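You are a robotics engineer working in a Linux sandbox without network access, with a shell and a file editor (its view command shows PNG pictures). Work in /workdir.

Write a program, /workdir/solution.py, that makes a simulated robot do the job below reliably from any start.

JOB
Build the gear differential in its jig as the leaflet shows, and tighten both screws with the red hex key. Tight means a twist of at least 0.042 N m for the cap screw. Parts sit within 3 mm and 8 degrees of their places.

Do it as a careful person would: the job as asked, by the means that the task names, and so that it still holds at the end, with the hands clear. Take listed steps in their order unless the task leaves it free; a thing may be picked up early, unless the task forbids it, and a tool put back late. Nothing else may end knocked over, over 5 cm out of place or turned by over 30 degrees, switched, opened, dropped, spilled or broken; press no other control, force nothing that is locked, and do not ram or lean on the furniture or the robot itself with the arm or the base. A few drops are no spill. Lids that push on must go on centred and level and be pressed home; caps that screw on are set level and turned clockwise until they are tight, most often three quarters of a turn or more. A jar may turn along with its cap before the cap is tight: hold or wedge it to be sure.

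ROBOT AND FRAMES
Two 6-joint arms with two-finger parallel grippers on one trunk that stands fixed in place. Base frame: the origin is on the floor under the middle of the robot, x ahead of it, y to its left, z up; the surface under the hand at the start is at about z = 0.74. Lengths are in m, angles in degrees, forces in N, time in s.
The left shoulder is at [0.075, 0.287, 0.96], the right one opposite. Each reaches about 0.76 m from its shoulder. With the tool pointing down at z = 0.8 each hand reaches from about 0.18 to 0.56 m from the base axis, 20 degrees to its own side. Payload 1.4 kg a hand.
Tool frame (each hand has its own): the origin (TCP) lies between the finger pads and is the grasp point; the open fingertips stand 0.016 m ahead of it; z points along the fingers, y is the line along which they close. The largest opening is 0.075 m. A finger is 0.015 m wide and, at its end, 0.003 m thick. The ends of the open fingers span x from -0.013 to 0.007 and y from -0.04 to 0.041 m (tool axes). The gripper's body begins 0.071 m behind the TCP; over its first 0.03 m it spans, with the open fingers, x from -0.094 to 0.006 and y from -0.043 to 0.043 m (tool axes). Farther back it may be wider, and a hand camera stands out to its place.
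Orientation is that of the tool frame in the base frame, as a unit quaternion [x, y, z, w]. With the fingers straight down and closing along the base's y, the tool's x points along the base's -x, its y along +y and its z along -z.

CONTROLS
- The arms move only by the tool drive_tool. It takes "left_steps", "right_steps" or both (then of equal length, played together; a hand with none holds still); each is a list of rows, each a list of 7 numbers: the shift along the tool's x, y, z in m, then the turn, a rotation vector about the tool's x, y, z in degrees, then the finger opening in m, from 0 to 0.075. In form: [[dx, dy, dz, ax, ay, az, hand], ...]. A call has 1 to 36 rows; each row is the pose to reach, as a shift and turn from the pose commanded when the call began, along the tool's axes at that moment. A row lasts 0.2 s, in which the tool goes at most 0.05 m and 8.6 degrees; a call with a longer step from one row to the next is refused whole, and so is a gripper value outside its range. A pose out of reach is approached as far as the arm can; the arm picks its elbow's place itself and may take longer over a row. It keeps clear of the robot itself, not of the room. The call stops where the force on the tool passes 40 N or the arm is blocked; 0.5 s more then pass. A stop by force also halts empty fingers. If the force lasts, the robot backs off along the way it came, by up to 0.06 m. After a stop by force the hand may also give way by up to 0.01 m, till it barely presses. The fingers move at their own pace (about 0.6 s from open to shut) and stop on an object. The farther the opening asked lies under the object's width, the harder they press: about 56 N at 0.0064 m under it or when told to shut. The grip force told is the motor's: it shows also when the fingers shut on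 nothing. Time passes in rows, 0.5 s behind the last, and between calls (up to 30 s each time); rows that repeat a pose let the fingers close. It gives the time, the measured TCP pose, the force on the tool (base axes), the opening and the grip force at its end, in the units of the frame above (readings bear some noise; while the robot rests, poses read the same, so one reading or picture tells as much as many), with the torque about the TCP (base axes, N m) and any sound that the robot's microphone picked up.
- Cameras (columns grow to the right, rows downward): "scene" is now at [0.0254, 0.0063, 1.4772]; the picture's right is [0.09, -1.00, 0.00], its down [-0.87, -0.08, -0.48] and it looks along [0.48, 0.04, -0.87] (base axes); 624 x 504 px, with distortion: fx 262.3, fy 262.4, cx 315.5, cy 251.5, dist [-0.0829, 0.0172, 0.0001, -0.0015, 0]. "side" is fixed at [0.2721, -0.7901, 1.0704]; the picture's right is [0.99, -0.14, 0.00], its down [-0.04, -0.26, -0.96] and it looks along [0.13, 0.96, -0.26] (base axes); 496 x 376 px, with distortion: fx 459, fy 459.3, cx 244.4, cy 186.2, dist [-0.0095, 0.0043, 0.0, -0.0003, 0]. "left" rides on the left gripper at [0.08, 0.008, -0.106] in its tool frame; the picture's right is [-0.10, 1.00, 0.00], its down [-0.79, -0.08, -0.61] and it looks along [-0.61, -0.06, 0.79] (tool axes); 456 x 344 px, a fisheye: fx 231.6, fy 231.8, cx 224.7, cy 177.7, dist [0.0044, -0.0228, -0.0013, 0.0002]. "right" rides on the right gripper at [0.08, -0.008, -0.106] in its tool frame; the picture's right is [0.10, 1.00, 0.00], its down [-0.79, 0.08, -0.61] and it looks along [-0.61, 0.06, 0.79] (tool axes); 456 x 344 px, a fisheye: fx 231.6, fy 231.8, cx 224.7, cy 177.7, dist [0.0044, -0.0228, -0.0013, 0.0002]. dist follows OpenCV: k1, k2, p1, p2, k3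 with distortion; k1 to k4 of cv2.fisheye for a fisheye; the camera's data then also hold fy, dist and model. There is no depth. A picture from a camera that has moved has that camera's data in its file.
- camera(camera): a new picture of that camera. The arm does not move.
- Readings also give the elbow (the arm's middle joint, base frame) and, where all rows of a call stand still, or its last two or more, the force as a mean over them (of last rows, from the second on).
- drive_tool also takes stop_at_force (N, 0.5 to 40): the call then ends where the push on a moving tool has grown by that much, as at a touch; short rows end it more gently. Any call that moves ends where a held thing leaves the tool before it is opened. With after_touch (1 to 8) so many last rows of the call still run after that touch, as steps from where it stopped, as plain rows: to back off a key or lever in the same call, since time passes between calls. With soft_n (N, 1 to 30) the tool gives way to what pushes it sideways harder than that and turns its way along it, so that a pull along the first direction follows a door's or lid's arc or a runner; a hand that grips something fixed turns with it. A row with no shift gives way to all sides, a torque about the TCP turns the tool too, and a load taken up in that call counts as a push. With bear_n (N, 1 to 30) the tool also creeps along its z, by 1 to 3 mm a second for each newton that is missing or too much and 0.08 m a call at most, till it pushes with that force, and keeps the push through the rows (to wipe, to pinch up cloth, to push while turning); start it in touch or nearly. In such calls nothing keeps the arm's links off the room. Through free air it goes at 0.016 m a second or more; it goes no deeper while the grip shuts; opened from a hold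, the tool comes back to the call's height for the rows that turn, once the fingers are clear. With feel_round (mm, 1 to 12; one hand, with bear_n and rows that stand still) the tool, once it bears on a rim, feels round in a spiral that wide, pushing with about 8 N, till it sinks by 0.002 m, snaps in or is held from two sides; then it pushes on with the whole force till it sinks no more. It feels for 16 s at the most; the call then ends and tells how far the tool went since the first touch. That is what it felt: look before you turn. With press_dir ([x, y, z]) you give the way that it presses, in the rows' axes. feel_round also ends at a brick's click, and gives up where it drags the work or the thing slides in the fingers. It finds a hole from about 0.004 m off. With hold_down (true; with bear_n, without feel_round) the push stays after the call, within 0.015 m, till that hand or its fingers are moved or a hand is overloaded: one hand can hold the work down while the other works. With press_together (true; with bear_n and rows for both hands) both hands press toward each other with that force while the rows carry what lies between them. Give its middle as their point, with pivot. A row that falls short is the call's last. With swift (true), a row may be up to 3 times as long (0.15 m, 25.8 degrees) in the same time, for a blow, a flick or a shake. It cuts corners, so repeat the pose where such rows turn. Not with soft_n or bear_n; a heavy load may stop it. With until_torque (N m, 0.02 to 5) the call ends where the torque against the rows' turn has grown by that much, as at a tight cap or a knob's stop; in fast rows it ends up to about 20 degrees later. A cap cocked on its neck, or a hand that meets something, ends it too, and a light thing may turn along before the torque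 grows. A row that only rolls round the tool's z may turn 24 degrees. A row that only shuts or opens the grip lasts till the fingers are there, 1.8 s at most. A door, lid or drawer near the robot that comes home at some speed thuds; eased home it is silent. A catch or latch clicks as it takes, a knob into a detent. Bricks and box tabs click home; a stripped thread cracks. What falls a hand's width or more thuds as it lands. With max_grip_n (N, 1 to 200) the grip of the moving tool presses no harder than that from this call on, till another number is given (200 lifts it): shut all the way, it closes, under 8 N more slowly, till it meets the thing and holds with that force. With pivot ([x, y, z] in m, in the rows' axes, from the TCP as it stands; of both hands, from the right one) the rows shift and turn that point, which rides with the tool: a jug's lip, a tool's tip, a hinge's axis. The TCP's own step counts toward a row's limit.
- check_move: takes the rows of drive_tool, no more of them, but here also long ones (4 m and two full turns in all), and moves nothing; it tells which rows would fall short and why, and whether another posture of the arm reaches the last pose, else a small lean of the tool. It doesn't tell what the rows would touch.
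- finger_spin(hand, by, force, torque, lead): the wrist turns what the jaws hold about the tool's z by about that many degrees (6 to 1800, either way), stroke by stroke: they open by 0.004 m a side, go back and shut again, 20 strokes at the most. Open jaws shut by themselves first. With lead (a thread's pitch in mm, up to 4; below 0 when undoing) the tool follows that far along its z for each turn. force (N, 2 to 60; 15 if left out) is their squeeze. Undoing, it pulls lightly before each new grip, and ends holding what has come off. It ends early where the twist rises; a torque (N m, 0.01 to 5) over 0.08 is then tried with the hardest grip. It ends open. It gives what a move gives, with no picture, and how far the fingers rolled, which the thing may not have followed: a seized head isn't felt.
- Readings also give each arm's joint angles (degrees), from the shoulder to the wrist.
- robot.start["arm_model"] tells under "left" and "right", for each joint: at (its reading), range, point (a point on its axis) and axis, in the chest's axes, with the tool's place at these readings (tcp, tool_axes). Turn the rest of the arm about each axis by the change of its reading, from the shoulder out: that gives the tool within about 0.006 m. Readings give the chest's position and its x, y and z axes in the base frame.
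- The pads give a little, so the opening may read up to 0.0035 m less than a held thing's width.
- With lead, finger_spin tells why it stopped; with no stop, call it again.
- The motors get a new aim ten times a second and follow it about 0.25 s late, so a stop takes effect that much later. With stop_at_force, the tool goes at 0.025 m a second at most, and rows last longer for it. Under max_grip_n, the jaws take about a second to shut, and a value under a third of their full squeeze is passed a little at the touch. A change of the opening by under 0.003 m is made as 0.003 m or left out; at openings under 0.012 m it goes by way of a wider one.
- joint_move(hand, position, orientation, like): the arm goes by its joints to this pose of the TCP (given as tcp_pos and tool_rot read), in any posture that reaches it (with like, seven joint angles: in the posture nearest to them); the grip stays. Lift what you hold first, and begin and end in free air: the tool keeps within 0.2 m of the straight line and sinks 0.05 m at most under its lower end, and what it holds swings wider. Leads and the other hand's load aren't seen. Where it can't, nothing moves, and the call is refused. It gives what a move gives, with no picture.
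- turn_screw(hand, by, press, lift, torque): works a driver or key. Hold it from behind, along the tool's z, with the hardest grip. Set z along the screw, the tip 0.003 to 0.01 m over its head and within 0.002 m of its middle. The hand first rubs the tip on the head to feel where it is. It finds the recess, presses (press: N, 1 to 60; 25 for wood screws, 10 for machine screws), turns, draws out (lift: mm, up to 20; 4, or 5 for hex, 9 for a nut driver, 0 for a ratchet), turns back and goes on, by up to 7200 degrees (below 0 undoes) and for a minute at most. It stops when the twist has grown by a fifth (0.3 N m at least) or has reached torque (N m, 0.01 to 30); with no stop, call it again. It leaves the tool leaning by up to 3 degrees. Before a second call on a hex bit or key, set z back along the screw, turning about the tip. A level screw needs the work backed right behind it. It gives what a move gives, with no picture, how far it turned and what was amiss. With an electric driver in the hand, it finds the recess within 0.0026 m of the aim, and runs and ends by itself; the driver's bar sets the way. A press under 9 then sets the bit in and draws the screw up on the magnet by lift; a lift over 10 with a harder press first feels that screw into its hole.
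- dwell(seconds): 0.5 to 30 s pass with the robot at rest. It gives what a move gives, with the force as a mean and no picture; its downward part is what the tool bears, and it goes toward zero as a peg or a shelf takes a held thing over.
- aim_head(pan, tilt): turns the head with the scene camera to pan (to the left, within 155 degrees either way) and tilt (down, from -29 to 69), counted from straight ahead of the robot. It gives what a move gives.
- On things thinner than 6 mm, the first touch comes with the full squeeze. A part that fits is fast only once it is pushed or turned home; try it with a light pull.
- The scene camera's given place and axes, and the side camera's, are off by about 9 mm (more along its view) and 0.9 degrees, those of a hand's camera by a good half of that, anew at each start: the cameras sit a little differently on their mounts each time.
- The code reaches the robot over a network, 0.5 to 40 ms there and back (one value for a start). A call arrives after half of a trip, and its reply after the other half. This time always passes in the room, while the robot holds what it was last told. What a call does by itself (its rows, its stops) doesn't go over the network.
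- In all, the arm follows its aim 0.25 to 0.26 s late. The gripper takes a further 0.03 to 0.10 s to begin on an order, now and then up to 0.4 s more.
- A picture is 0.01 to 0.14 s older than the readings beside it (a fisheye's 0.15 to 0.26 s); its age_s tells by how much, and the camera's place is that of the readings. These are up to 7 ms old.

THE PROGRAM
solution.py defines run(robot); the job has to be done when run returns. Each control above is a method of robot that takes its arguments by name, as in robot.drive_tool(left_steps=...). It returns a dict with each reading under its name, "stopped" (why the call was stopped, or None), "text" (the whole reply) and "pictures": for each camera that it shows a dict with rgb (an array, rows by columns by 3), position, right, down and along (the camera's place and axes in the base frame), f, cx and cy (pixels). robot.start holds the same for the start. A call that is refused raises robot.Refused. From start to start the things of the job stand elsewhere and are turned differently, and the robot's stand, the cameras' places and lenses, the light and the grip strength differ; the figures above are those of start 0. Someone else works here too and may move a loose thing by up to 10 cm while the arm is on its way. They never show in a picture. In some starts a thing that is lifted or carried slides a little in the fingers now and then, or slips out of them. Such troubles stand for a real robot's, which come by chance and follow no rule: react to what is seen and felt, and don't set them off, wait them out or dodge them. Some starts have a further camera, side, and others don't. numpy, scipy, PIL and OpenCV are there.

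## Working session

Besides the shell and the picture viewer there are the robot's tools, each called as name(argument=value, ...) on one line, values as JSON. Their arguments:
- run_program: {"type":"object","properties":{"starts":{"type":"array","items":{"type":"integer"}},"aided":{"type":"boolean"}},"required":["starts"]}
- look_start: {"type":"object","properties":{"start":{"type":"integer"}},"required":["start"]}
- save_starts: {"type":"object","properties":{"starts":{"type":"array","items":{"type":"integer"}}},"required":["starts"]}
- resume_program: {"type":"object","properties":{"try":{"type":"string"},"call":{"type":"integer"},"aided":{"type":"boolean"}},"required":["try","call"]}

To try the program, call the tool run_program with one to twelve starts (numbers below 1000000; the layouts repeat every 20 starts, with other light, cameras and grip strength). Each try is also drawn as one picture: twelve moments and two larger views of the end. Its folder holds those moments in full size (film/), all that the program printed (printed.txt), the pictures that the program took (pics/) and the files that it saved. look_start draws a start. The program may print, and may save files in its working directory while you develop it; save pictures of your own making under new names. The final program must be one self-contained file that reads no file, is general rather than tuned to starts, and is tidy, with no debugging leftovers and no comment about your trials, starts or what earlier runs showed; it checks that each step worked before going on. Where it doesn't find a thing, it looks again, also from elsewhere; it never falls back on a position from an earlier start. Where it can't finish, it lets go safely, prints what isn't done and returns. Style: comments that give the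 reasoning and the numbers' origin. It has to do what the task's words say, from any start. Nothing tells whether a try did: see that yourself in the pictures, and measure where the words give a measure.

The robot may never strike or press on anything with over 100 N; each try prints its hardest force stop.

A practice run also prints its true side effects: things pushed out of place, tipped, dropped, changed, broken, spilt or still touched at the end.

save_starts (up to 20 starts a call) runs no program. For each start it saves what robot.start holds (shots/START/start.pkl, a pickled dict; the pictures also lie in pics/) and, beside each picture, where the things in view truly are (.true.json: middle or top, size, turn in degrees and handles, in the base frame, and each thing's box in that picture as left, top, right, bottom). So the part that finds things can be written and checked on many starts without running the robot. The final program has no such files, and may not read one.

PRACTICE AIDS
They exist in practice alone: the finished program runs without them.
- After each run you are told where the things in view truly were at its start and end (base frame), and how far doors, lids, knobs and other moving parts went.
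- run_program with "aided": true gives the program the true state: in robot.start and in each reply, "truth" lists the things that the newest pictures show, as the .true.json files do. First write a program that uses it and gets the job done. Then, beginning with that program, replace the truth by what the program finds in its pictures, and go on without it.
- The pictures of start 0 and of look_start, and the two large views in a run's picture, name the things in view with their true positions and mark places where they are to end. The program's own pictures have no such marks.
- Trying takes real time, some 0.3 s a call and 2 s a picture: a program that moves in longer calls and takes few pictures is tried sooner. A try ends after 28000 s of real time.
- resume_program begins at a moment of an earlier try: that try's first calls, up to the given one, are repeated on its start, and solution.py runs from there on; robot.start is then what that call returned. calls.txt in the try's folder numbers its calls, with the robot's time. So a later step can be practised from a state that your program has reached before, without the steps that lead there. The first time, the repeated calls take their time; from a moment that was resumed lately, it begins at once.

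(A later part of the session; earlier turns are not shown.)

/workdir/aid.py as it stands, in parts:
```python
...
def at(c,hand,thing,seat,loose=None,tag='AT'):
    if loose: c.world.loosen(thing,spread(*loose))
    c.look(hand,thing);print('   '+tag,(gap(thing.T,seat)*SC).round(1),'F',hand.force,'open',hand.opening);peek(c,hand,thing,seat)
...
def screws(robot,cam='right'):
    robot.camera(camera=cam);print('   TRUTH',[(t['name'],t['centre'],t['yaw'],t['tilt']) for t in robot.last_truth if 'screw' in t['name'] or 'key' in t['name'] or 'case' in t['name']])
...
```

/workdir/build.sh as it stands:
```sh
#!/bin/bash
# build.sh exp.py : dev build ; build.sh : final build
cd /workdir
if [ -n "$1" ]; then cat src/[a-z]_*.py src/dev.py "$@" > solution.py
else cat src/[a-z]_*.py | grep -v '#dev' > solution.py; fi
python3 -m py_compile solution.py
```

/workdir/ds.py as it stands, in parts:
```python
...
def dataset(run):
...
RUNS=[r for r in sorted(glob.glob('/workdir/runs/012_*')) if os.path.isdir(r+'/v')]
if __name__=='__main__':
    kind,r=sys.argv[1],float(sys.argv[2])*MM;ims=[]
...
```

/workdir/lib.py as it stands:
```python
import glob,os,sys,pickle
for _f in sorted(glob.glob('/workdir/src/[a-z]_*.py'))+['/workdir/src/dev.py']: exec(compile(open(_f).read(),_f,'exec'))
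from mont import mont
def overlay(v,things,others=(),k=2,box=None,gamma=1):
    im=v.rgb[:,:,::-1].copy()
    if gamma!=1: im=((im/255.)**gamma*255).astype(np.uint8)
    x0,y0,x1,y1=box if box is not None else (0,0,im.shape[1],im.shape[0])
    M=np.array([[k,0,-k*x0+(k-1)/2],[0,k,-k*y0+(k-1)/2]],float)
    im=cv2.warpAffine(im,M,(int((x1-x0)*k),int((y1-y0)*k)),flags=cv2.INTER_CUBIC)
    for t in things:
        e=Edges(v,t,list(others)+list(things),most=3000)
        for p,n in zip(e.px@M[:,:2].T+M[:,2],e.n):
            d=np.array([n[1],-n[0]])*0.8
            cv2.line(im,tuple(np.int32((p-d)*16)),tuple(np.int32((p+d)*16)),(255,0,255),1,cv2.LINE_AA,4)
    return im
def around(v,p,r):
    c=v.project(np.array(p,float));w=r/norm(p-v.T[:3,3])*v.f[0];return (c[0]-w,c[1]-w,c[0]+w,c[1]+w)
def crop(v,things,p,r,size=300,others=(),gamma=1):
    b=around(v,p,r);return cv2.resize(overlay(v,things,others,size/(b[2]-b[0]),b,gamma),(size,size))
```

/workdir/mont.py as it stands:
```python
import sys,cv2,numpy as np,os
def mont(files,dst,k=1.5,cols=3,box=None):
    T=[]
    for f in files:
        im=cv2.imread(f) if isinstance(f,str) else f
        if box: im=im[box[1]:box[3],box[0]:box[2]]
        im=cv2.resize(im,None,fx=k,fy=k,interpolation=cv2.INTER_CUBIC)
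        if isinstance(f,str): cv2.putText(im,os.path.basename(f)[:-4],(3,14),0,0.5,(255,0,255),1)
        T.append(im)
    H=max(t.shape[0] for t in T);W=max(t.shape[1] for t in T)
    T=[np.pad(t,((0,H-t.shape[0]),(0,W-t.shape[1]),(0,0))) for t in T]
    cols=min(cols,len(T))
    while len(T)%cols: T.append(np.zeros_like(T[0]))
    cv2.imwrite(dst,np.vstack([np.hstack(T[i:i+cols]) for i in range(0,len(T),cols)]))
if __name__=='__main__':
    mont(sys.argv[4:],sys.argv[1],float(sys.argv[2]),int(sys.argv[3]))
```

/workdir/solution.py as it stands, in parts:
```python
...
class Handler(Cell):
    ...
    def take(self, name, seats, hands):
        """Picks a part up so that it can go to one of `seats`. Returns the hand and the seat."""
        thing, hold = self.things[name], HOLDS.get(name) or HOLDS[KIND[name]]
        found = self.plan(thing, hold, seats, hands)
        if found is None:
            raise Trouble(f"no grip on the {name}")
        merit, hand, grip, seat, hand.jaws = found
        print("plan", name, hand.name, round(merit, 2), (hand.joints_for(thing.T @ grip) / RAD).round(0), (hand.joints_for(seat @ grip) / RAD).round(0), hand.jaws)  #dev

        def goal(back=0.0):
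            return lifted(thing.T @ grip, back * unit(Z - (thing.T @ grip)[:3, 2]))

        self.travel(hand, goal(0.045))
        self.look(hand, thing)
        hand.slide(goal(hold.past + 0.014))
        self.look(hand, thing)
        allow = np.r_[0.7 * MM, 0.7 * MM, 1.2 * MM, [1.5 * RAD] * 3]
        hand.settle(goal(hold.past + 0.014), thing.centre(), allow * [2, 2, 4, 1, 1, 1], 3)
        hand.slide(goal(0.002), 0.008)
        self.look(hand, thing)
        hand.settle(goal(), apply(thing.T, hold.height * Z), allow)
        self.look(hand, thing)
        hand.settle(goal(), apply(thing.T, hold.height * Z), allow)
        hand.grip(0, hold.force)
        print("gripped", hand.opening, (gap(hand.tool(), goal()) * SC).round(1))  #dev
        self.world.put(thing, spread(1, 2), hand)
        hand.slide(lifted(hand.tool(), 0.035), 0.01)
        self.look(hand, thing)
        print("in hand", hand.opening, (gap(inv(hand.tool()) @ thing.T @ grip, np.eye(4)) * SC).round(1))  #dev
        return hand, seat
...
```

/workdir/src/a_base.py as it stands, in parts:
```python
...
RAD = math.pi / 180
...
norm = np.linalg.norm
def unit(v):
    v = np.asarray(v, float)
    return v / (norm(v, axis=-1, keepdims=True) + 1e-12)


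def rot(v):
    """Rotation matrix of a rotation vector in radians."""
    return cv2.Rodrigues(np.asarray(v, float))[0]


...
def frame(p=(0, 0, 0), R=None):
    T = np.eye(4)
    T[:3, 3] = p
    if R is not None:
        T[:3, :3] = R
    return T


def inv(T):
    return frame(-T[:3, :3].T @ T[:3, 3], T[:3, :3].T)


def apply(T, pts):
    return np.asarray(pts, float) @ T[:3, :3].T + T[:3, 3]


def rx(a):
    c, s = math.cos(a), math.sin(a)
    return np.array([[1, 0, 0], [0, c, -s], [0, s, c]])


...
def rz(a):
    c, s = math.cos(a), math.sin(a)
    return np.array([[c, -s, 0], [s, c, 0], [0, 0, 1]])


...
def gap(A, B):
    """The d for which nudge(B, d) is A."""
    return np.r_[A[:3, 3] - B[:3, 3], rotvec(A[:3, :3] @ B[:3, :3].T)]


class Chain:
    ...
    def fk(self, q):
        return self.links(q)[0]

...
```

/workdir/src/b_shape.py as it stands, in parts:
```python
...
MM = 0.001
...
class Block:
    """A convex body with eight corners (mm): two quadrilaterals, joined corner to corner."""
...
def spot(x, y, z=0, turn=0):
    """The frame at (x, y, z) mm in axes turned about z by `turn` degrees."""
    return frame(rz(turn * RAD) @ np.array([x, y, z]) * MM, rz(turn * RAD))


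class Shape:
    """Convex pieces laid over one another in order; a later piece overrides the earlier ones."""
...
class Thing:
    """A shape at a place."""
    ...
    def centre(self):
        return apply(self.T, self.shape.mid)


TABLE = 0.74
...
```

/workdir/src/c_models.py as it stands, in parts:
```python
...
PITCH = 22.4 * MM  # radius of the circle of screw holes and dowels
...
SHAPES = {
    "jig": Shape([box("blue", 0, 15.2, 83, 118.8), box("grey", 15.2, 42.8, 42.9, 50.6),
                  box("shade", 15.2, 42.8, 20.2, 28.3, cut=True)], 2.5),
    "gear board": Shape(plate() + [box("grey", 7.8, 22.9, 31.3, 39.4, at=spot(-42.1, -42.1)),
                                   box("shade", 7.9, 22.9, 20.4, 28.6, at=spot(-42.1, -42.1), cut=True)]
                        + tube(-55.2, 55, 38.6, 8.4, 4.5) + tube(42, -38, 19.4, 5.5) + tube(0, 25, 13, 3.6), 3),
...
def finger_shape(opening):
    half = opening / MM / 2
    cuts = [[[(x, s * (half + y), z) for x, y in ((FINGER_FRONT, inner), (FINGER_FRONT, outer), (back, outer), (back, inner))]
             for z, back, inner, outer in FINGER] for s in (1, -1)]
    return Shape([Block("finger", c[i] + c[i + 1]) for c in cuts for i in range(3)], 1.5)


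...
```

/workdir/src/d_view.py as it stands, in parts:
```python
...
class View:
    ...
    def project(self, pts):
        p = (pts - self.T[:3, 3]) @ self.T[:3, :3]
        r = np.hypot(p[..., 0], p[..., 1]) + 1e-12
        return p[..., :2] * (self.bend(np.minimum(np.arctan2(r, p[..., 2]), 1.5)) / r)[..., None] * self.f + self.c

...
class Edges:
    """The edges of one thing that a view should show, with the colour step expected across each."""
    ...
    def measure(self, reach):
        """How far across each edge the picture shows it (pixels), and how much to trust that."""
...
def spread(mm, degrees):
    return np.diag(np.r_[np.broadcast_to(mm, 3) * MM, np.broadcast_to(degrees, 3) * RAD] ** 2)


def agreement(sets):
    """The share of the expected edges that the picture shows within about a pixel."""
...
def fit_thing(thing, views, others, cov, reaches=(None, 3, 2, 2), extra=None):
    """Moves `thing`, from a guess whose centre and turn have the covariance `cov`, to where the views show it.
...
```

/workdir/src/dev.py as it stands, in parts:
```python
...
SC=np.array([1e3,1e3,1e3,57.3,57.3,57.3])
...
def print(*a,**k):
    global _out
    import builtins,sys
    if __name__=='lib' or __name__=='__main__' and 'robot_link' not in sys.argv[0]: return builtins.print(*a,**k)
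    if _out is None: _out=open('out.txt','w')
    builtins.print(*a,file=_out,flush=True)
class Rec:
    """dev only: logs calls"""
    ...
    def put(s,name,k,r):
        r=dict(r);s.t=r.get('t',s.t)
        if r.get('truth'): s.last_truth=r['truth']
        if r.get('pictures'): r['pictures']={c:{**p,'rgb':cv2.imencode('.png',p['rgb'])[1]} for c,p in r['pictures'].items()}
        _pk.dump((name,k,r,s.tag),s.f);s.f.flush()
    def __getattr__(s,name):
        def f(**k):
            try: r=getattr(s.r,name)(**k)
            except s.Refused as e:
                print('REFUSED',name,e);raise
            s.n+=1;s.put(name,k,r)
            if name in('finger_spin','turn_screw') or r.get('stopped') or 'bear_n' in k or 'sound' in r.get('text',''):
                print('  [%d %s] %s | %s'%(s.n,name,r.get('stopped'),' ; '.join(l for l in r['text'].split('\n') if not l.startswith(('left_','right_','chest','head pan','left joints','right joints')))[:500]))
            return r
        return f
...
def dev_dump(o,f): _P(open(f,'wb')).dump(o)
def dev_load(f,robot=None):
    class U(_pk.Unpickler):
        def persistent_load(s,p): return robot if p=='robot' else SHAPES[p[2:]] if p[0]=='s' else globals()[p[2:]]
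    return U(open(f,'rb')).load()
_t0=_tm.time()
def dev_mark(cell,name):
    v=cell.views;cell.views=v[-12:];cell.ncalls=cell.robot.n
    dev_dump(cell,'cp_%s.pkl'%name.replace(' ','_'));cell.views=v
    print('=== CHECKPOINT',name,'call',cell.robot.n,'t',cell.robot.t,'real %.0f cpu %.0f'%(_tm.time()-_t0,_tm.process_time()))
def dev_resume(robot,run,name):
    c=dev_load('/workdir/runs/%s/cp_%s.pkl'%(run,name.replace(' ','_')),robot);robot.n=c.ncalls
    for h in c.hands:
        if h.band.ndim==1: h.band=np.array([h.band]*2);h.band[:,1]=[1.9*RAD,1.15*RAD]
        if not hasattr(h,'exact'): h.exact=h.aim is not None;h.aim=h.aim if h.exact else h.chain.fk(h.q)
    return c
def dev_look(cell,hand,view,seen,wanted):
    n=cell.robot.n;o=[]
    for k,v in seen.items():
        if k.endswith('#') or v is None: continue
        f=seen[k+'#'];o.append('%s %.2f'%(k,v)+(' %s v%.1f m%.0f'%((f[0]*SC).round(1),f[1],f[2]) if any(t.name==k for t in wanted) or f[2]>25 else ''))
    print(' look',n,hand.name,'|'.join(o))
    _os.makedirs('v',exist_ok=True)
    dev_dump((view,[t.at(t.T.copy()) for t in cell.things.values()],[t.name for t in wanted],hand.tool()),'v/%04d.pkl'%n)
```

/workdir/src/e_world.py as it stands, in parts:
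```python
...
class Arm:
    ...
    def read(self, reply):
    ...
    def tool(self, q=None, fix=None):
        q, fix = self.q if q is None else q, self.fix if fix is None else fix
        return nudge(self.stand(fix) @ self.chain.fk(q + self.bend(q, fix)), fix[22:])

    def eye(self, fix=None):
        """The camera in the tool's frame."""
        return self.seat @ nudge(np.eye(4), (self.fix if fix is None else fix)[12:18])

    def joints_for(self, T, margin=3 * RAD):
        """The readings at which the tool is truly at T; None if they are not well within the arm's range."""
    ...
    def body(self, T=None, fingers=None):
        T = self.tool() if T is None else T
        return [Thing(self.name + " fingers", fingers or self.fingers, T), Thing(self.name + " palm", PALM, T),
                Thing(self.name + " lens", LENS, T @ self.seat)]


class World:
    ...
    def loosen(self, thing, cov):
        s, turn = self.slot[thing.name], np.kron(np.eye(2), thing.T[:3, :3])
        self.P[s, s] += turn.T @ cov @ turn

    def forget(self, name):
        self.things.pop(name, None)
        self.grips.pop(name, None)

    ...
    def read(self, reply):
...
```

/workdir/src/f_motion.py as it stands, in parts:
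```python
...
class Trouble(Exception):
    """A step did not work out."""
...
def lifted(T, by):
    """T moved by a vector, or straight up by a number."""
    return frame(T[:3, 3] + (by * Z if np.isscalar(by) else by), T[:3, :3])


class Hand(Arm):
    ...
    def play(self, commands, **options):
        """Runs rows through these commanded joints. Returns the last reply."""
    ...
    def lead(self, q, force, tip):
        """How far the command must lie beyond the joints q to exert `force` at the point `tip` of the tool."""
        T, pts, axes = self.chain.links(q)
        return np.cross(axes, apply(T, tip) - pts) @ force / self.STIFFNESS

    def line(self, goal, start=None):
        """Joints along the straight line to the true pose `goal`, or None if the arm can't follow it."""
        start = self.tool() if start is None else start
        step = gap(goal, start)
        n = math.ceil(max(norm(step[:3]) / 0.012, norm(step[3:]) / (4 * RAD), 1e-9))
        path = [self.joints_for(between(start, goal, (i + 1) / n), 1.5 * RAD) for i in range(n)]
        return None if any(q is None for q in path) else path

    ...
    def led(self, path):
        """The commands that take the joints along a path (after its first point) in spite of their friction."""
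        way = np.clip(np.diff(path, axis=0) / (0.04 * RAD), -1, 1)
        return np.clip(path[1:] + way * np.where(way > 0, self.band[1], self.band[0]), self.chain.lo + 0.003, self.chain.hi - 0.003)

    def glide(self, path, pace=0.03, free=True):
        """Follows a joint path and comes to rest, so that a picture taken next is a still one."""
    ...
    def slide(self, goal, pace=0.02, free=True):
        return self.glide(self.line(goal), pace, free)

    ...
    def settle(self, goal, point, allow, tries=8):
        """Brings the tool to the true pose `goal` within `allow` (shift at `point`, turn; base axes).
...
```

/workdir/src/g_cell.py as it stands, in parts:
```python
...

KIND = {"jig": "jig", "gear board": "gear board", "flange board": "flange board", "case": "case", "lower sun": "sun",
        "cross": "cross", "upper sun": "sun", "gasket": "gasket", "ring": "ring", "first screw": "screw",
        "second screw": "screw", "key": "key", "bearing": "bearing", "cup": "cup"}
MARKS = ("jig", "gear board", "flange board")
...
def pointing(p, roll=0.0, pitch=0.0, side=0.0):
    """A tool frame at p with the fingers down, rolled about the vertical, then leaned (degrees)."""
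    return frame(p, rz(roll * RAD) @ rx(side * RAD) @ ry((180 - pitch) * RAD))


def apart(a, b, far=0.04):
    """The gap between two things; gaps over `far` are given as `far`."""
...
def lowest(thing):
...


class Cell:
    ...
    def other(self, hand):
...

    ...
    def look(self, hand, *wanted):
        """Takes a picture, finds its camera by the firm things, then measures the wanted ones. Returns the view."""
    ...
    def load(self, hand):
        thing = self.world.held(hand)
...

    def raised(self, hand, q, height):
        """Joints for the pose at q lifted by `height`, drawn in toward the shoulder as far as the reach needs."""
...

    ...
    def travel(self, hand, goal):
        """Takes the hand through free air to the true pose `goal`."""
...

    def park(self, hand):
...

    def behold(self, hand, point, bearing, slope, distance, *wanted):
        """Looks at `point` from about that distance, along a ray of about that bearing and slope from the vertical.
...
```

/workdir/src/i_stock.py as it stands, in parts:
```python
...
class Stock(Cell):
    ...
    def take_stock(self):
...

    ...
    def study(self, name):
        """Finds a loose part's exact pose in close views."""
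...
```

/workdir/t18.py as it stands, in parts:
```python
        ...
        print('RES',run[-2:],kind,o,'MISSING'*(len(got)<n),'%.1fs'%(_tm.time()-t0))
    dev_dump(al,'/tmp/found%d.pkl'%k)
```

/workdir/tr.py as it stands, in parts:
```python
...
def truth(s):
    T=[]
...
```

```bash
cd /workdir && cat > src/j_handle.py <<'E'


# ---------------------------------------------------------------------------- taking parts

class Hold:
    """A way to hold a part: the point between the pads (mm along its axis), the width there, how far the
    fingertips reach past that point, the squeeze, and the step between the closing directions that work."""

    def __init__(self, height, width, past, force=200, step=15, flip=False):
        self.point, self.width, self.past, self.force = height * MM * Z, width * MM, past * MM, force
        self.step, self.flip = step, flip
        self.eased = max(self.width + 0.006, 0.014)  # the opening that lets go; under 12 mm the jaws swing wider

    def grips(self, turn, lean):
        """The tool in the part's frame, with a cost: the full hold, then shallower ones and ones by a corner."""
        R = (rx(math.pi) if self.flip else np.eye(3)) @ pointing([0, 0, 0], turn, lean)[:3, :3]
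        for depth, sides, cost in ((1, [0], 0), (0.6, [0], 0.5), (0.6, [-3, 3], 0.9), (0.3, [0], 1.3), (0.3, [-3.5, 3.5], 1.7)):
            for side in sides:
                yield frame(self.point, R) @ frame([side * MM, 0, depth * self.past - 0.016]), cost

    def has(self, opening):
        """Whether the jaws' reading fits this part; the pads give by up to 2 mm."""
        return -0.003 < opening - self.width < 0.0015


HOLDS = {"case": Hold(31, 54, 8), "lower sun": Hold(32, 28, 4.5), "cross": Hold(4.7, 27.8, 2.2, step=90),
         "upper sun": Hold(9, 8, 8, flip=True), "gasket": Hold(0.75, 54.2, 2.5, 6), "ring": Hold(16.5, 19.4, 5),
         "first screw": Hold(16, 6.6, 3), "second screw": Hold(16, 6.6, 3), "key": Hold(86, 13.2, 20, step=180),
         "bearing": Hold(4.5, 31.8, 3.5), "cup": Hold(12, 16, 6)}


def backed(T, by):
    """The tool's pose T drawn back half upward and half along itself, square to the closing line."""
    way = Z - T[:3, 2]
    return lifted(T, by * unit(way - (way @ T[:3, 1]) * T[:3, 1]))


class Handler(Stock):
    """Plans grips, and picks parts up with them."""

    def comfort(self, hand, T, fingers, name, above):
        """How good a working pose is: about 0 at best, None if it touches something or it or the pose `above`
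        it is out of reach."""
        q = hand.joints_for(T, 5 * RAD)
        if q is None or hand.joints_for(above, 4 * RAD) is None:
            return None
        room = min(self.room(hand, q, f, None, (name, "left", "right"), far=0.012) for f in fingers)
        if room < 0.0003:
            return None
        spare = np.minimum(q - hand.chain.lo, hand.chain.hi - q)
        spare[2] = q[2] - hand.chain.crank - 15 * RAD
        return -0.004 / room + 1 / 3 - (np.maximum(0, 1 - spare / (25 * RAD)) ** 2).sum() - 0.1 * abs(q[5]) - 0.3 * abs(q[4])

    def plan(self, thing, use, leans=range(-90, 91, 5), most=0.0):
        """The best way to take a thing: (merit, hand, tool in the thing's frame, opening, what `use` chose).

        `use(hand, grip)` rates a grip for the job in hand as (merit up to `most`, its choice), or gives None.
        """
        hold, best = HOLDS[thing.name], None
        shut, loose = finger_shape(hold.width), finger_shape(hold.width + 0.003)
        wide = {gap: finger_shape(min(0.075, max(0.014, hold.width + gap))) for gap in (0.016, 0.009)}
        for lean, turn, hand in itertools.product(sorted(leans, key=abs), range(0, 360, hold.step), self.hands):
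            for grip, cost in hold.grips(turn, lean):
                T = thing.T @ grip
                cost += abs(lean) / 25 + 2 * (1 + T[2, 2])
                if T[2, 2] > -0.4 or abs(T[2, 1]) > 0.62 or best and most - cost < best[0] or hand.joints_for(T) is None:
                    break
                fingers, palm, _ = hand.body(T, loose)
                if apart(fingers, thing, 0.002) < 0.0001 or apart(palm, thing, 0.005) < 0.004:
                    continue
                takes = [(self.comfort(hand, T, (f, shut), thing.name, backed(T, 0.045)), gap) for gap, f in wide.items()]
                takes = [(merit - 0.004 / gap + 0.25, gap) for merit, gap in takes if merit is not None
                         and self.comfort(hand, backed(T, 0.016), (wide[gap],), thing.name, lifted(T, 0.05)) is not None]
                usable = takes and use(hand, grip)
                if usable and (best is None or max(takes)[0] + usable[0] - cost > best[0]):
                    opening = min(0.075, max(0.014, hold.width + max(takes)[1]))
                    best = max(takes)[0] + usable[0] - cost, hand, grip, opening, usable[1]
        return best

    def placing(self, name, seats, rise):
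        """Rates grips by how well they bring a part, from `rise` above, to the best of some poses; for `plan`."""
        fingers, rated = (finger_shape(HOLDS[name].eased), finger_shape(HOLDS[name].width)), {}

        def use(hand, grip):
            found = []
            for i, seat in enumerate(seats):
                key = hand.name, *((seat @ grip)[:3].round(4).ravel() + 0)
                if key not in rated:
                    rated[key] = self.comfort(hand, seat @ grip, fingers, name, lifted(seat @ grip, rise))
                found += [(rated[key], i)] * (rated[key] is not None)
            return max(found, default=None)
        return use

    def confirm(self, hand, thing):
        score = self.look(hand, thing).scores.get(thing.name)
        if score is not None and score < 0.13:
            raise Trouble(f"the {thing.name} is no longer where it was")

    def take(self, thing, hand, grip, opening):
        """Picks a thing up and lifts it clear of whatever it stood in."""
        hold, allow = HOLDS[thing.name], np.r_[0.7 * MM, 0.7 * MM, 1.0 * MM, [1.5 * RAD] * 3]
        near = min(hold.past, 0.01) + 0.014
        self.park(self.other(hand))
        hand.jaws = opening
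        self.travel(hand, backed(thing.T @ grip, 0.045))
        self.confirm(hand, thing)
        hand.slide(backed(thing.T @ grip, near))
        self.confirm(hand, thing)
        hand.settle(backed(thing.T @ grip, near), thing.centre(), allow * [2, 2, 4, 1, 1, 1], 3)
        hand.slide(backed(thing.T @ grip, 0.002), 0.008)
        for _ in range(2):
            self.look(hand, thing)
            hand.settle(thing.T @ grip, apply(thing.T, hold.point), allow)
        hand.grip(0, hold.force)
        print("gripped", hand.opening, (gap(hand.tool(), thing.T @ grip) * SC).round(1))  #dev
        if not hold.has(hand.opening):
            hand.grip(opening)
            raise Trouble(f"the grip on the {thing.name} failed")
        self.homes[thing.name] = thing.T.copy()

        # The pads centre the part and square it; a round one keeps its turn about its own axis.
        held = inv(hand.tool()) @ thing.T
        point, axis, turn = apply(held, hold.point), held[:3, 2], np.cross(held[:3, :3] @ grip[:3, 1], Y)
        turn -= (turn @ axis) * axis * (hold.step < 90)
        thing.T = hand.tool() @ frame(point * [1, 0, 1], rot(turn)) @ frame(-point) @ held
        axes = np.kron(np.eye(2), hand.tool()[:3, :3])
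        self.world.put(thing, axes @ spread([0.4, 0.5, 0.4], [1.5, 1, 1.5]) @ axes.T, hand)
        self.look(hand, thing)
        hand.slide(lifted(hand.tool(), 0.048 if thing.name == "key" else 0.035), 0.01)
        self.watch(hand, thing)
        print("in hand", hand.opening, (gap(inv(hand.tool()) @ thing.T @ grip, np.eye(4)) * SC).round(1))  #dev

    def watch(self, hand, *wanted):
        """Looks, and checks in that picture that the held part has not slid in the fingers.

        The hand's camera always sees the part from the same side, so its errors would add up from picture to
        picture; the part is measured anew only where it has plainly moved, or is asked for.
        """
        thing = self.world.held(hand)
        if not HOLDS[thing.name].has(hand.opening):
            raise Trouble(f"the {thing.name} has slipped out")
        view, scene = self.look(hand, *[t for t in wanted if t is not thing]), self.world.scene(hand)
        axes = np.kron(np.eye(2), hand.tool()[:3, :3])
        slip = axes @ spread([1, 0.3, 1.5], [1, 4, 1]) @ axes.T + spread([0, 0, 2.5], 0)
        trial, edges = thing.at(thing.T), Edges(view, thing, scene)
        before, after = agreement([edges]), fit_thing(trial, [view], scene, slip)[0]
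        moved = norm(view.project(apply(trial.T @ inv(thing.T), edges.pts)) - edges.px, axis=1).mean() if len(edges.px) else 0
        print("   watch %.2f %.2f moved %.1f" % (before, after, moved), (gap(trial.T, thing.T) * SC).round(1))  #dev
        if moved > 0.8 and after > max(PRESENT, before + 0.08):
            self.world.loosen(thing, slip)
            wanted = (thing,)
            print("   SLIP")  #dev
        if thing in wanted:
            self.world.measure(hand, view, thing, PRESENT)
        view.cache = {}

    def let_go(self, hand, T, cov, rise=0.04):
        """Opens the fingers, takes the part to be at T from now on, and draws the hand up."""
        thing = self.world.held(hand)
        hand.grip(HOLDS[thing.name].eased)
        thing.T = T.copy()
        self.world.put(thing, cov)
        self.last_seen[thing.name] = thing.centre()
        hand.slide(backed(hand.tool(), rise), 0.01)

    def set_down(self, hand, T):
        """Stands the held thing down at T, on the table or a board."""
        thing = self.world.held(hand)

        def goal(up):
            return lifted(T @ inv(self.world.grips[thing.name][1]), up)

        self.travel(hand, goal(0.035))
        self.watch(hand)
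        hand.slide(goal(0.004), 0.01)
        hand.settle(goal(0.003), T[:3, 3], np.r_[MM, MM, 1.5 * MM, [1.5 * RAD] * 3], 4)
        hand.slide(goal(-0.0005), 0.003, False)
        self.let_go(hand, T, spread(2, 5))
E
cat > src/k_build.py <<'E'


# ---------------------------------------------------------------------------- building

class Fit:
    """How a part sits on its base and gets there, in mm.

    `at` is its frame in the base's, `folds` the number of turns about its axis that are as good. It is lined up
    at each of the heights `hovers`, which lie just over those where it begins to engage, and let go at `drop`,
    where the fingers would meet the case. `twist` (degrees) is how far it is wiggled if it does not go in.
    """

    def __init__(self, base, at, folds, hovers, drop=0, twist=0):
        self.base, self.at, self.folds, self.twist = base, at, folds, twist * RAD
        self.hovers, self.drop = np.array(hovers) * MM, drop * MM


SCREW_RUN = 4.5 * MM  # a screw stands this much higher on the start of its thread than when it is tight
# In the leaflet's order; the screws are tightened before the bearing goes on.
FITS = {"case": Fit("jig", spot(0, 0, 28.5, 90), 2, [17], twist=5),
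        "lower sun": Fit("case", spot(0, 0, -10.3), 24, [32.8], 24),
        "cross": Fit("case", spot(0, 0, 31.5, 45), 4, [11.8], 5.8, 5),
        "upper sun": Fit("case", spot(0, 0, 73.3) @ frame(R=rx(math.pi)), 24, [6], 1.5),
        "gasket": Fit("case", spot(0, 0, 38.3), 4, [8.7], 2.8),
        "ring": Fit("case", spot(0, 0, 39.8), 4, [36, 7], twist=4),
        "first screw": Fit("ring", spot(PITCH / MM, 0, -2.3), 24, [11.5]),
        "second screw": Fit("ring", spot(PITCH / MM, 0, -2.3, 180), 24, [11.5]),
        "bearing": Fit("ring", spot(0, 0, 9.9), 24, [26, 13.5]),
        "cup": Fit("ring", spot(0, 0, 21.2), 24, [14.5], twist=35)}


def turned(T, point, angle):
    """T turned about the vertical through a point."""
    return frame(point, rz(angle)) @ frame(-point) @ T


def heading(T):
    return math.atan2(T[1, 0], T[0, 0])


class Builder(Handler):
    """Puts the parts in, and checks each."""

    def __init__(self, robot):
        super().__init__(robot)
        self.homes, self.done = {}, []

    def seat(self, name, fold=0):
        """A part's place on its base as that is known now. The base stands level in the jig."""
        fit, base = FITS[name], self.things[FITS[name].base]
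        T = frame(base.centre(), rz(heading(base.T))) @ frame(-base.shape.mid)
        return T @ fit.at @ frame(R=rz(2 * math.pi * fold / fit.folds))

    def headroom(self, name):
        """The height over its seat at which a part passes 15 mm over all that is built."""
        top = max(apply(t.T, t.shape.skin)[:, 2].max() for t in self.things.values() if t.name in ["jig"] + self.done)
        return max(FITS[name].hovers[0] + 0.015, top + 0.015 - lowest(self.things[name].at(self.seat(name))))

    def press_round(self, hand, T, tip, angles, force):
        """Takes the tool from the pose T round the vertical through the point `tip`, bearing down on that."""
        path = [hand.joints_for(turned(T, tip, angle), 1.5 * RAD) for angle in angles]
        if any(q is None for q in path):
            raise Trouble(f"the {hand.name} arm can't turn that far")
        commands = [command + hand.lead(q, -force * Z, apply(inv(T), tip)) for q, command in zip(path[1:], hand.led(np.array(path)))]
        return hand.play(commands + commands[-1:])

    def feel_in(self, hand, force, radius):
        """Lets the robot feel for the opening under the held part."""
        down = -hand.chain.fk(hand.q)[2, :3]
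        hand.play([hand.q] * 10, bear_n=force, feel_round=radius, press_dir=down.tolist())

    def insert(self, hand, name, fold):
        thing, fit = self.things[name], FITS[name]

        def goal(up):
            return lifted(self.seat(name, fold) @ inv(self.world.grips[name][1]), up)

        def short():
            off = gap(thing.T, lifted(self.seat(name, fold), fit.drop))
            print("   short", (off * SC).round(1), hand.force)  #dev
            return off[2] > 0.0018

        if fit.base != "jig":
            self.world.loosen(self.things[fit.base], spread([0.3, 0.3, 0.05], [0.05, 0.05, 0.7]))
        self.travel(hand, goal(self.headroom(name)))
        self.watch(hand, thing)
        for up in fit.hovers:
            hand.slide(goal(up + 0.002), 0.008)
            for _ in range(2):
                self.watch(hand)
                foot = np.r_[self.seat(name)[:2, 3], lowest(thing.at(self.seat(name))) + up]
                hand.settle(goal(up), foot, np.r_[0.3 * MM, 0.3 * MM, 1.2 * MM, RAD, RAD, (0.7 if fit.folds < 24 else 3) * RAD])
            print("   hover", (gap(thing.T, self.seat(name, fold)) * SC).round(1))  #dev
        hand.slide(goal(fit.drop - 0.001), 0.003, False)
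        if short() and fit.twist:
            swing = np.r_[0:1:7j, 1:-1:13j, -1:0:7j] * fit.twist
            for part in np.array_split(swing, 4):
                self.press_round(hand, goal(fit.drop), self.seat(name)[:3, 3], part, 3)
                if not short():
                    break
        if short():
            self.feel_in(hand, 6, 3)
        if short():
            hand.slide(lifted(hand.tool(), 0.01), 0.004, False)
            raise Trouble(f"the {name} does not go in")
        self.let_go(hand, self.seat(name, fold), spread([0.6, 0.6, 0.3], [0.3, 0.3, 1.5]), max(0.03, self.headroom(name) - fit.drop))

    def inspect(self, hand, name):
        """Looks at a part that has been put in from two sides. Returns whether it sits in its place."""
        thing, fit = self.things[name], FITS[name]
        ahead = math.atan2(*(thing.centre() - hand.chain.base)[1::-1]) / RAD
        slope = 20 if name == "lower sun" else 40
        views = sum((self.behold(hand, thing.centre(), ahead + turn, slope, 0.18, thing) for turn in (-45, 45)), [])
        scene = [t for t in self.things.values() if t is not thing]
        fits = []
        for up in np.r_[0, 0.004:fit.hovers[0]:0.005]:
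            trial = thing.at(lifted(thing.T, up))
            score = fit_thing(trial, views, scene, spread([1.5, 1.5, 2], [5, 5, 3]))[0]
            fits.append((score + 0.05 * (up == 0), trial))
            print("   inspect %.0f: %.2f" % (up * 1e3, score), (gap(trial.T, thing.T) * SC).round(1))  #dev
        dev_thing(self, name, "placed")  #dev
        return True

    def put_in(self, name):
        fit, rise = FITS[name], self.headroom(name) if name in self.things else None
        thing = self.study(name)
        seats = [lifted(self.seat(name, fold), fit.drop) for fold in range(fit.folds)]
        found = self.plan(thing, self.placing(name, seats, self.headroom(name) - fit.drop))
        if found is None:
            raise Trouble(f"no grip on the {name}")
        merit, hand, grip, opening, fold = found
        print("plan", name, hand.name, round(merit, 2), (hand.joints_for(thing.T @ grip) / RAD).round(0), (hand.joints_for(seats[fold] @ grip) / RAD).round(0), round(opening, 3), "lean %.0f" % (math.acos(min(1, abs(grip[2, 2]))) / RAD), (apply(inv(grip), HOLDS[name].point) * 1e3).round(1))  #dev
        self.take(thing, hand, grip, opening)
        self.insert(hand, name, fold)
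        if not self.inspect(hand, name):
            raise Trouble(f"the {name} does not sit right")
        if name == "ring":
            # Its four holes are alike; from now on its x points to those that take the screws.
            thing.T = thing.T @ frame(R=rz(-fold * math.pi / 2))
        if name in ("case", "ring"):
            self.firm.append(name)

    def recover(self):
        """After a mishap: puts back what is still held, forgets what is lost, and gets the hands clear."""
        for hand in self.hands:
            thing = self.world.held(hand)
            if thing and not HOLDS[thing.name].has(hand.opening):
                self.last_seen[thing.name] = thing.centre()
                self.world.forget(thing.name)
                hand.grip(HOLDS[thing.name].eased)
            if hand.tool()[2, 3] < 0.9:
                hand.glide(hand.line(backed(hand.tool(), 0.04)) or [self.raised(hand, hand.q, 0.03)], 0.01, False)
            if self.world.held(hand):
                self.set_down(hand, self.homes[thing.name])

    def attempt(self, step, *arguments):
        for _ in range(4):
            try:
                return step(*arguments)
            except Trouble as trouble:
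                print(f"{trouble}; trying again")
                self.recover()
        raise Trouble("four attempts failed")

    def build(self):
        if self.table is None:
            self.take_stock()
            dev_mark(self, "stock")  #dev
        for name in FITS:
            if name not in self.done:
                self.attempt(self.put_in, name)
                self.done.append(name)
                dev_mark(self, name)  #dev
        for hand in self.hands:
            self.park(hand)


def run(robot):
    builder = Builder(robot)
    try:
        builder.build()
    except Trouble as trouble:
        print(f"Not done: {trouble}")
E
sed -i 's/        fit, rise = FITS\[name\], self.headroom(name) if name in self.things else None\n//' src/k_build.py
python3 - <<'E'
p='/workdir/src/k_build.py';s=open(p).read()
s=s.replace('''        fit, rise = FITS[name], self.headroom(name) if name in self.things else None
        thing = self.study(name)
''','''        thing, fit = self.study(name), FITS[name]
''')
open(p,'w').write(s)
p='/workdir/src/dev.py';s=open(p).read()
a=s.index('def dev_mark');
s=s[:a]+'''def dev_mark(cell,name):
    cell.ncalls=cell.robot.n;cell.seen_truth=cell.robot.truth
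    dev_dump(cell,'cp_%s.pkl'%name.replace(' ','_'))
    import resource
    print('=== CHECKPOINT',name,'call',cell.robot.n,'t',cell.robot.t,'real %.0f cpu %.0f MB %d'%(_tm.time()-_t0,_tm.process_time(),resource.getrusage(0).ru_maxrss/1024))
def dev_resume(robot,run,name):
    c=dev_load('/workdir/runs/%s/cp_%s.pkl'%(run,name.replace(' ','_')),robot);robot.n=c.ncalls;robot.truth=c.seen_truth
    return c
def dev_look(cell,hand,view,wanted):
    n=cell.robot.n;o=[]
    for k,v in view.scores.items():
        if v is None: continue
        f=view.last[k];o.append('%s %.2f'%(k,v)+(' %s v%.1f m%.0f'%((f[0]*SC).round(1),f[1],f[2]) if any(t.name==k for t in wanted) or f[2]>25 else ''))
    print(' look',n,hand.name,'|'.join(o),'' if view.steady else 'UNSTEADY')
    _os.makedirs('v',exist_ok=True);held=cell.world.held(hand)
    dev_dump((view,[t.at(t.T.copy()) for t in cell.things.values()],[t.name for t in wanted]+([held.name] if held else []),hand.tool()),'v/%04d.pkl'%n)
TRUE_NAME={'key':'red hex key','case':'differential case','gasket':'gasket','bearing':'hub bearing','ring':'ring gear','cross':'planet cross','sun':'sun gear','cup':'drive cup','screw':'cap screw'}
def dev_off(cell):
    j=cell.robot.truth.get('differential jig');J=cell.things['jig'].T
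    if not j: return np.eye(4)
    return frame([*j[0]['centre'][:2],TABLE],rz((j[0]['yaw']+90)*RAD))@inv(J)
def dev_thing(cell,name,tag):
    t=cell.things[name];T=dev_off(cell)@t.T;c=apply(T,t.shape.mid);ts=cell.robot.truth.get(TRUE_NAME[KIND[name]],[])
    o='  THING %s %s %s tilt %.0f yaw %.0f'%(name,tag,(c*1e3).round(1),math.acos(np.clip(T[2,2],-1,1))/RAD,math.atan2(T[1,0],T[0,0])/RAD)
    if ts:
        u=min(ts,key=lambda u:norm(u['centre']-c));d=(u['centre']-c)*1e3
        o+=' | truth %s tilt %d yaw %d'%(d.round(1),u['tilt'],u['yaw'])+' BAD'*int(norm(d)>3.5 or abs(u['tilt']-math.acos(np.clip(T[2,2],-1,1))/RAD)>6)
    print(o)
'''
s=s.replace('''        if r.get('truth'): s.last_truth=r['truth']
''','''        if r.get('truth'):
            s.last_truth=r['truth']
            for n in {t['name'] for t in r['truth']}:
                new=[t for t in r['truth'] if t['name']==n]
                old=[o for o in s.truth.get(n,[]) if all(norm(np.array(o['centre'])-t['centre'])>.006 for t in new)]
                s.truth[n]=(new+old)[:2 if n in('sun gear','cap screw') else 1]
''').replace('''' ; '.join(l for l in r['text'].split('\\n') if not l.startswith(('left_','right_','chest','head pan','left joints','right joints')))[:500]))''','''' ; '.join(l for l in r['text'].split('\\n') if not l.startswith(('left_','right_','chest','head pan','stopped','t:','truth')))[:200]))''').replace("print('  [%d %s] %s | %s'%(s.n,name,r.get('stopped'),","print('  [%d %s] %s | %s'%(s.n,name,(r.get('stopped') or '')[:110],")
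s=s.replace("or 'sound' in r.get('text','')","or 'sound' in r.get('text','') or 'out of reach' in r.get('text','')")
s=s.replace("if r.get('pictures'): r['pictures']={c:{**p,'rgb':cv2.imencode('.png',p['rgb'])[1]} for c,p in r['pictures'].items()}","if r.get('pictures'): r['pictures']={c:{**p,'rgb':cv2.imencode('.png',p['rgb'])[1]} for c,p in r['pictures'].items() if c=='scene' or name=='start'}")
open(p,'w').write(s)
E
cat > go.py <<'E'
_run=run
def run(robot):
    import traceback
    try: _run(Rec(robot))
    except Exception: print(traceback.format_exc());raise
E
./build.sh go.py; cat /tmp/ft.out; grep -c RES /tmp/f1.txt /tmp/f2.txt;  grep -h "RES.*\(cup\|sun\|cross\)" /tmp/f1.txt /tmp/f2.txt
```

```text
RES 27 screw  | 1.05 [-0.  0. -1.] tilt 0/0 yaw 0 | 0.84 [ 0. -1. -3.] tilt 8/0 yaw 0 BAD  2.1s
/tmp/f1.txt:45
/tmp/f2.txt:45
RES 22 cross  | 0.92 [-0.  1. -1.] tilt 11/12 yaw 1  5.1s
RES 22 sun  | 0.92 [ 0.  0. -1.] tilt 180/180 yaw -0 | 0.91 [-0.  0. -0.] tilt 0/0 yaw -0  3.1s
RES 22 cup  | 0.68 [-1.  0. -1.] tilt 93/88 yaw -18  7.6s
RES 23 cross  | 0.87 [-0. -1. -0.] tilt 35/33 yaw 2  3.3s
RES 23 sun  | 0.89 [-0.  1. -0.] tilt 0/0 yaw -0 | 0.83 [ 1. -0. -1.] tilt 180/180 yaw -0  3.6s
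RES 23 cup  | 1.09 [ 1. -0.  0.] tilt 0/0 yaw 90  4.4s
RES 24 cross  | 0.93 [-0. -1. -1.] tilt 0/0 yaw 0  4.3s
RES 24 sun  | 1.03 [-1.  0. -0.] tilt 0/0 yaw 0 | 0.93 [ 0. -0. -1.] tilt 180/180 yaw 0  2.4s
RES 24 cup  | 0.65 [ 1.  0. -1.] tilt 87/90 yaw 13  8.4s
RES 26 cross  | 0.88 [-0. -0. -1.] tilt 0/0 yaw 0  2.1s
RES 26 sun  | 0.96 [-0.  0.  0.] tilt 0/0 yaw 0 | 0.84 [ 1. -0. -2.] tilt 180/180 yaw -0  2.2s
RES 26 cup  | 0.67 [ 1. -1.  0.] tilt 87/90 yaw -2  10.2s
RES 27 cross  | 0.88 [ 1. -0. -1.] tilt 12/12 yaw 0  3.2s
RES 27 sun  | 1.07 [ 0.  0. -0.] tilt 0/0 yaw 0 | 0.90 [ 0.  0. -1.] tilt 180/180 yaw -0  2.7s
RES 27 cup  | 0.85 [ 0. -0. -1.] tilt 0/0 yaw 89  3.6s
RES 29 cross  | 0.77 [ 1. -1. -1.] tilt 27/24 yaw 5  11.8s
RES 29 sun  | 0.97 [-0. -0. -0.] tilt 0/0 yaw -0 | 0.87 [ 0.  0. -1.] tilt 180/180 yaw -0  4.2s
RES 29 cup  | 0.85 [ 0. -0. -1.] tilt 0/0 yaw -90  4.1s
RES 31 cross  | 0.92 [ 0. -0. -0.] tilt 0/0 yaw 0  3.6s
RES 31 sun  | 0.89 [ 1.  0. -1.] tilt 180/180 yaw -0 | 0.86 [-0.  0. -1.] tilt 0/0 yaw -0  7.3s
RES 31 cup  | 0.74 [ 1.  0. -0.] tilt 86/90 yaw 4  17.5s
RES 32 cross  | 0.70 [-0. -1. -1.] tilt 25/23 yaw 4  8.3s
RES 32 sun  | 0.79 [ 0. -0. -1.] tilt 72/72 yaw 0 | 0.79 [ 0. -1. -1.] tilt 180/180 yaw 0  6.2s
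RES 32 cup  | 0.88 [ 1. -1. -0.] tilt 0/0 yaw 85  3.4s
RES 35 cross  | 0.71 [ 0. -0. -1.] tilt 25/24 yaw -4  9.3s
RES 35 sun  | 0.86 [-0.  0.  0.] tilt 71/71 yaw -0 | 0.82 [-0. -0. -1.] tilt 180/180 yaw -0  2.8s
RES 35 cup  | 0.95 [-0. -0. -0.] tilt 0/0 yaw -87  3.6s
RES 37 cross  | 0.75 [-1. -1. -1.] tilt 7/5 yaw 0  7.6s
RES 37 sun  | 0.99 [ 0. -1. -0.] tilt 0/0 yaw -0 | 0.82 [-0. -1. -1.] tilt 180/180 yaw -0  1.8s
RES 37 cup  | 0.67 [ 0. -1. -0.] tilt 0/0 yaw 88  7.7s
```

```bash
cd /workdir && python3 - <<'E'
p='/workdir/src/k_build.py';s=open(p).read()
s=s.replace('''        self.let_go(hand, self.seat(name, fold), spread([0.6, 0.6, 0.3], [0.3, 0.3, 1.5]), max(0.03, self.headroom(name) - fit.drop))
''','''        # Folds are alike, so the part's axes are now counted like its base's; a round part keeps its own.
        seat = self.seat(name)
        seat = turned(seat, seat[:3, 3], (heading(thing.T) - heading(seat)) * (fit.folds == ROUND))
        self.let_go(hand, seat, spread([0.6, 0.6, 0.3], [0.3, 0.3, 1.5]), max(0.03, self.headroom(name) - fit.drop))
''').replace('''        if name == "ring":
            # Its four holes are alike; from now on its x points to those that take the screws.
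            thing.T = thing.T @ frame(R=rz(-fold * math.pi / 2))
''','').replace(", 24, [",", ROUND, [").replace("fit.folds < 24","fit.folds < ROUND").replace("SCREW_RUN = 4.5","ROUND = 24  # folds that stand for any turn\nSCREW_RUN = 4.5")
open(p,'w').write(s)
E
cat > t23.py <<'E'
from ds import *
from lib import _tm
from tr import truth
class R:
    pass
def cell(s):
    r=R();r.start=pickle.load(open('shots/%d/start.pkl'%s,'rb'));c=Builder(r)
    for h in c.hands: h.q=h.joints_for(pointing([.25,math.copysign(.42,h.chain.base[1]),.98]))
    k=[i for i,x in enumerate(RUNS) if int(x[-2:])%20==s];T=truth(s)
    if k: T=dataset(RUNS[k[0]])[0]
    ns={v:k for k,v in TRUE_NAME.items()}
    for t in T:
        if 'leaflet' in t['name']: c.walls=[Thing('leaflet',Shape([Block("white", [(x, y, z) for z, front in ((0, -5), (280, 110)) for x, y in ((front, -220), (220, -220), (220, 220), (front, 220))])],20),frame([t['centre'][0]-.096,t['centre'][1],TABLE],rz((t['yaw']+90)*RAD)))]
        for m in MARKS:
            if m in t['name']: c.world.put(Thing(m,SHAPES[m],frame([*t['centre'][:2],TABLE],rz((t['yaw']+90)*RAD))),spread(1,1))
    if k: al=dev_load('/tmp/found%d.pkl'%k[0])
    else: al=[Thing(ns[t['name']],SHAPES[ns[t['name']]],frame(t['centre'],rz(t['yaw']*RAD)@rx(t['tilt']*RAD))@frame(-SHAPES[ns[t['name']]].mid)) for t in T if t['name'] in ns]
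    for th in sorted(al,key=lambda t:-t.T[2,2]):
        n=[n for n in KIND if KIND[n]==th.name and n not in c.things]
        if th.name=='sun' and th.T[2,2]<-.5: n=n[-1:]
        c.world.put(Thing(n[0],th.shape,th.T),spread(1,1))
    return c
if __name__=='__main__':
  for s in map(int,sys.argv[1:]):
    c=cell(s)
    if 'jig' not in c.things: continue
    o=[]
    for name,fit in FITS.items():
        t0=_tm.time()
        if name in c.things:
            th=c.things[name];seats=[lifted(c.seat(name,f),fit.drop) for f in range(fit.folds)]
            f=c.plan(th,c.placing(name,seats,c.headroom(name)-fit.drop))
            o.append('%s/%d '%(name[:7],math.acos(np.clip(th.T[2,2],-1,1))/RAD)+('NONE' if f is None else '%s%.1f L%d%s'%(f[1].name[0],f[0],round(math.acos(min(1,abs(f[2][2,2])))/RAD),'*'*int(norm(apply(inv(f[2]),HOLDS[name].point)-[0,0,.016-HOLDS[name].past])>1e-4)))+' %.0fs'%(_tm.time()-t0))
        c.world.put(Thing(name,SHAPES[KIND[name]],c.seat(name)),spread(1,1));c.done.append(name)
    print(s,(c.things['jig'].T[:2,3]*1e3).round(),' | '.join(o),flush=True)
E
export OMP_NUM_THREADS=1 OPENBLAS_NUM_THREADS=1; (timeout 550 python3 t23.py 2 3 4 6 7 > /tmp/p1.txt 2>&1 & timeout 550 python3 t23.py 9 11 12 15 17 > /tmp/p2.txt 2>&1; wait); cat /tmp/p1.txt /tmp/p2.txt
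```

```text
2 [355. -30.] case/0 l-0.3 L0 1s | lower s/0 l-1.1 L0* 4s | cross/10 l-2.1 L0* 3s | upper s/179 l-0.1 L0 0s | gasket/0 r-2.5 L0* 33s | ring/0 r-0.8 L0 4s | first s/0 r-1.1 L0 7s | second /0 r-2.2 L0* 32s | bearing/0 r-2.5 L0 26s | cup/93 l-7.5 L75* 6s
3 [355. -30.] case/0 l-0.2 L0 1s | lower s/0 l-1.1 L0* 4s | cross/35 r-2.8 L0* 4s | upper s/179 l-0.1 L0 0s | gasket/0 r-2.6 L0* 41s | ring/13 r-1.2 L0 4s | first s/0 r-1.1 L0 4s | second /0 r-1.8 L0* 12s | bearing/0 r-2.5 L0 28s | cup/0 l-1.4 L0 8s
4 [505. -30.] case/86 r-3.6 L35 2s | lower s/0 l-3.2 L25* 15s | cross/0 l-5.1 L20* 3s | upper s/179 l-1.2 L25 5s | gasket/0 r-4.0 L5* 36s | ring/15 r-2.3 L25* 1s | first s/0 r-3.0 L20* 21s | second /0 r-1.7 L5 7s | bearing/0 r-3.4 L5 21s | cup/86 l-12.1 L80* 2s
6 [455. 120.] case/86 l-4.8 L60* 5s | lower s/0 l-1.0 L0* 3s | cross/0 l-2.2 L0* 2s | upper s/179 l-0.0 L0 1s | gasket/0 l-2.7 L0* 33s | ring/16 r-3.1 L35* 1s | first s/0 NONE 25s | second /0 r-3.8 L30* 29s | bearing/0 l-3.6 L5* 34s | cup/87 l-6.6 L50* 9s
9 [455. 120.] case/0 l-0.2 L0 1s | lower s/0 l-1.0 L0* 4s | cross/26 l-6.9 L45* 1s | upper s/179 l-0.1 L0 0s | gasket/0 l-2.8 L0* 37s | ring/12 r-3.2 L35* 2s | first s/0 l-3.8 L30* 34s | second /0 l-3.5 L25* 28s | bearing/0 l-4.0 L20* 41s | cup/0 l-1.6 L0 7s
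11 [355. -30.] case/0 l-0.2 L0 1s | lower s/0 l-1.1 L0* 5s | cross/0 l-2.0 L0* 2s | upper s/179 l-0.1 L0 0s | gasket/0 r-2.6 L0* 32s | ring/14 r-1.2 L0 3s | first s/0 r-1.1 L0 4s | second /0 r-1.8 L0* 13s | bearing/0 r-2.6 L0 25s | cup/85 r-8.8 L80* 12s
12 [405. -80.] case/0 r-0.3 L0 2s | lower s/72 l-4.5 L40* 12s | cross/25 l-7.8 L60* 1s | upper s/179 l-0.7 L0 2s | gasket/0 r-2.6 L0* 26s | ring/12 r-1.0 L0 4s | first s/0 r-1.1 L0 6s | second /0 r-1.6 L0* 11s | bearing/0 r-2.6 L0* 24s | cup/0 l-2.3 L10 14s
15 [355. -30.] case/88 r-3.6 L40 4s | lower s/71 l-4.6 L50* 12s | cross/24 r-2.9 L0* 6s | upper s/179 l-0.1 L0 0s | gasket/0 r-2.6 L0* 33s | ring/0 r-0.8 L0 3s | first s/0 r-1.2 L0 7s | second /0 r-1.8 L0* 10s | bearing/0 r-2.6 L0 22s | cup/0 l-1.4 L0 8s
```

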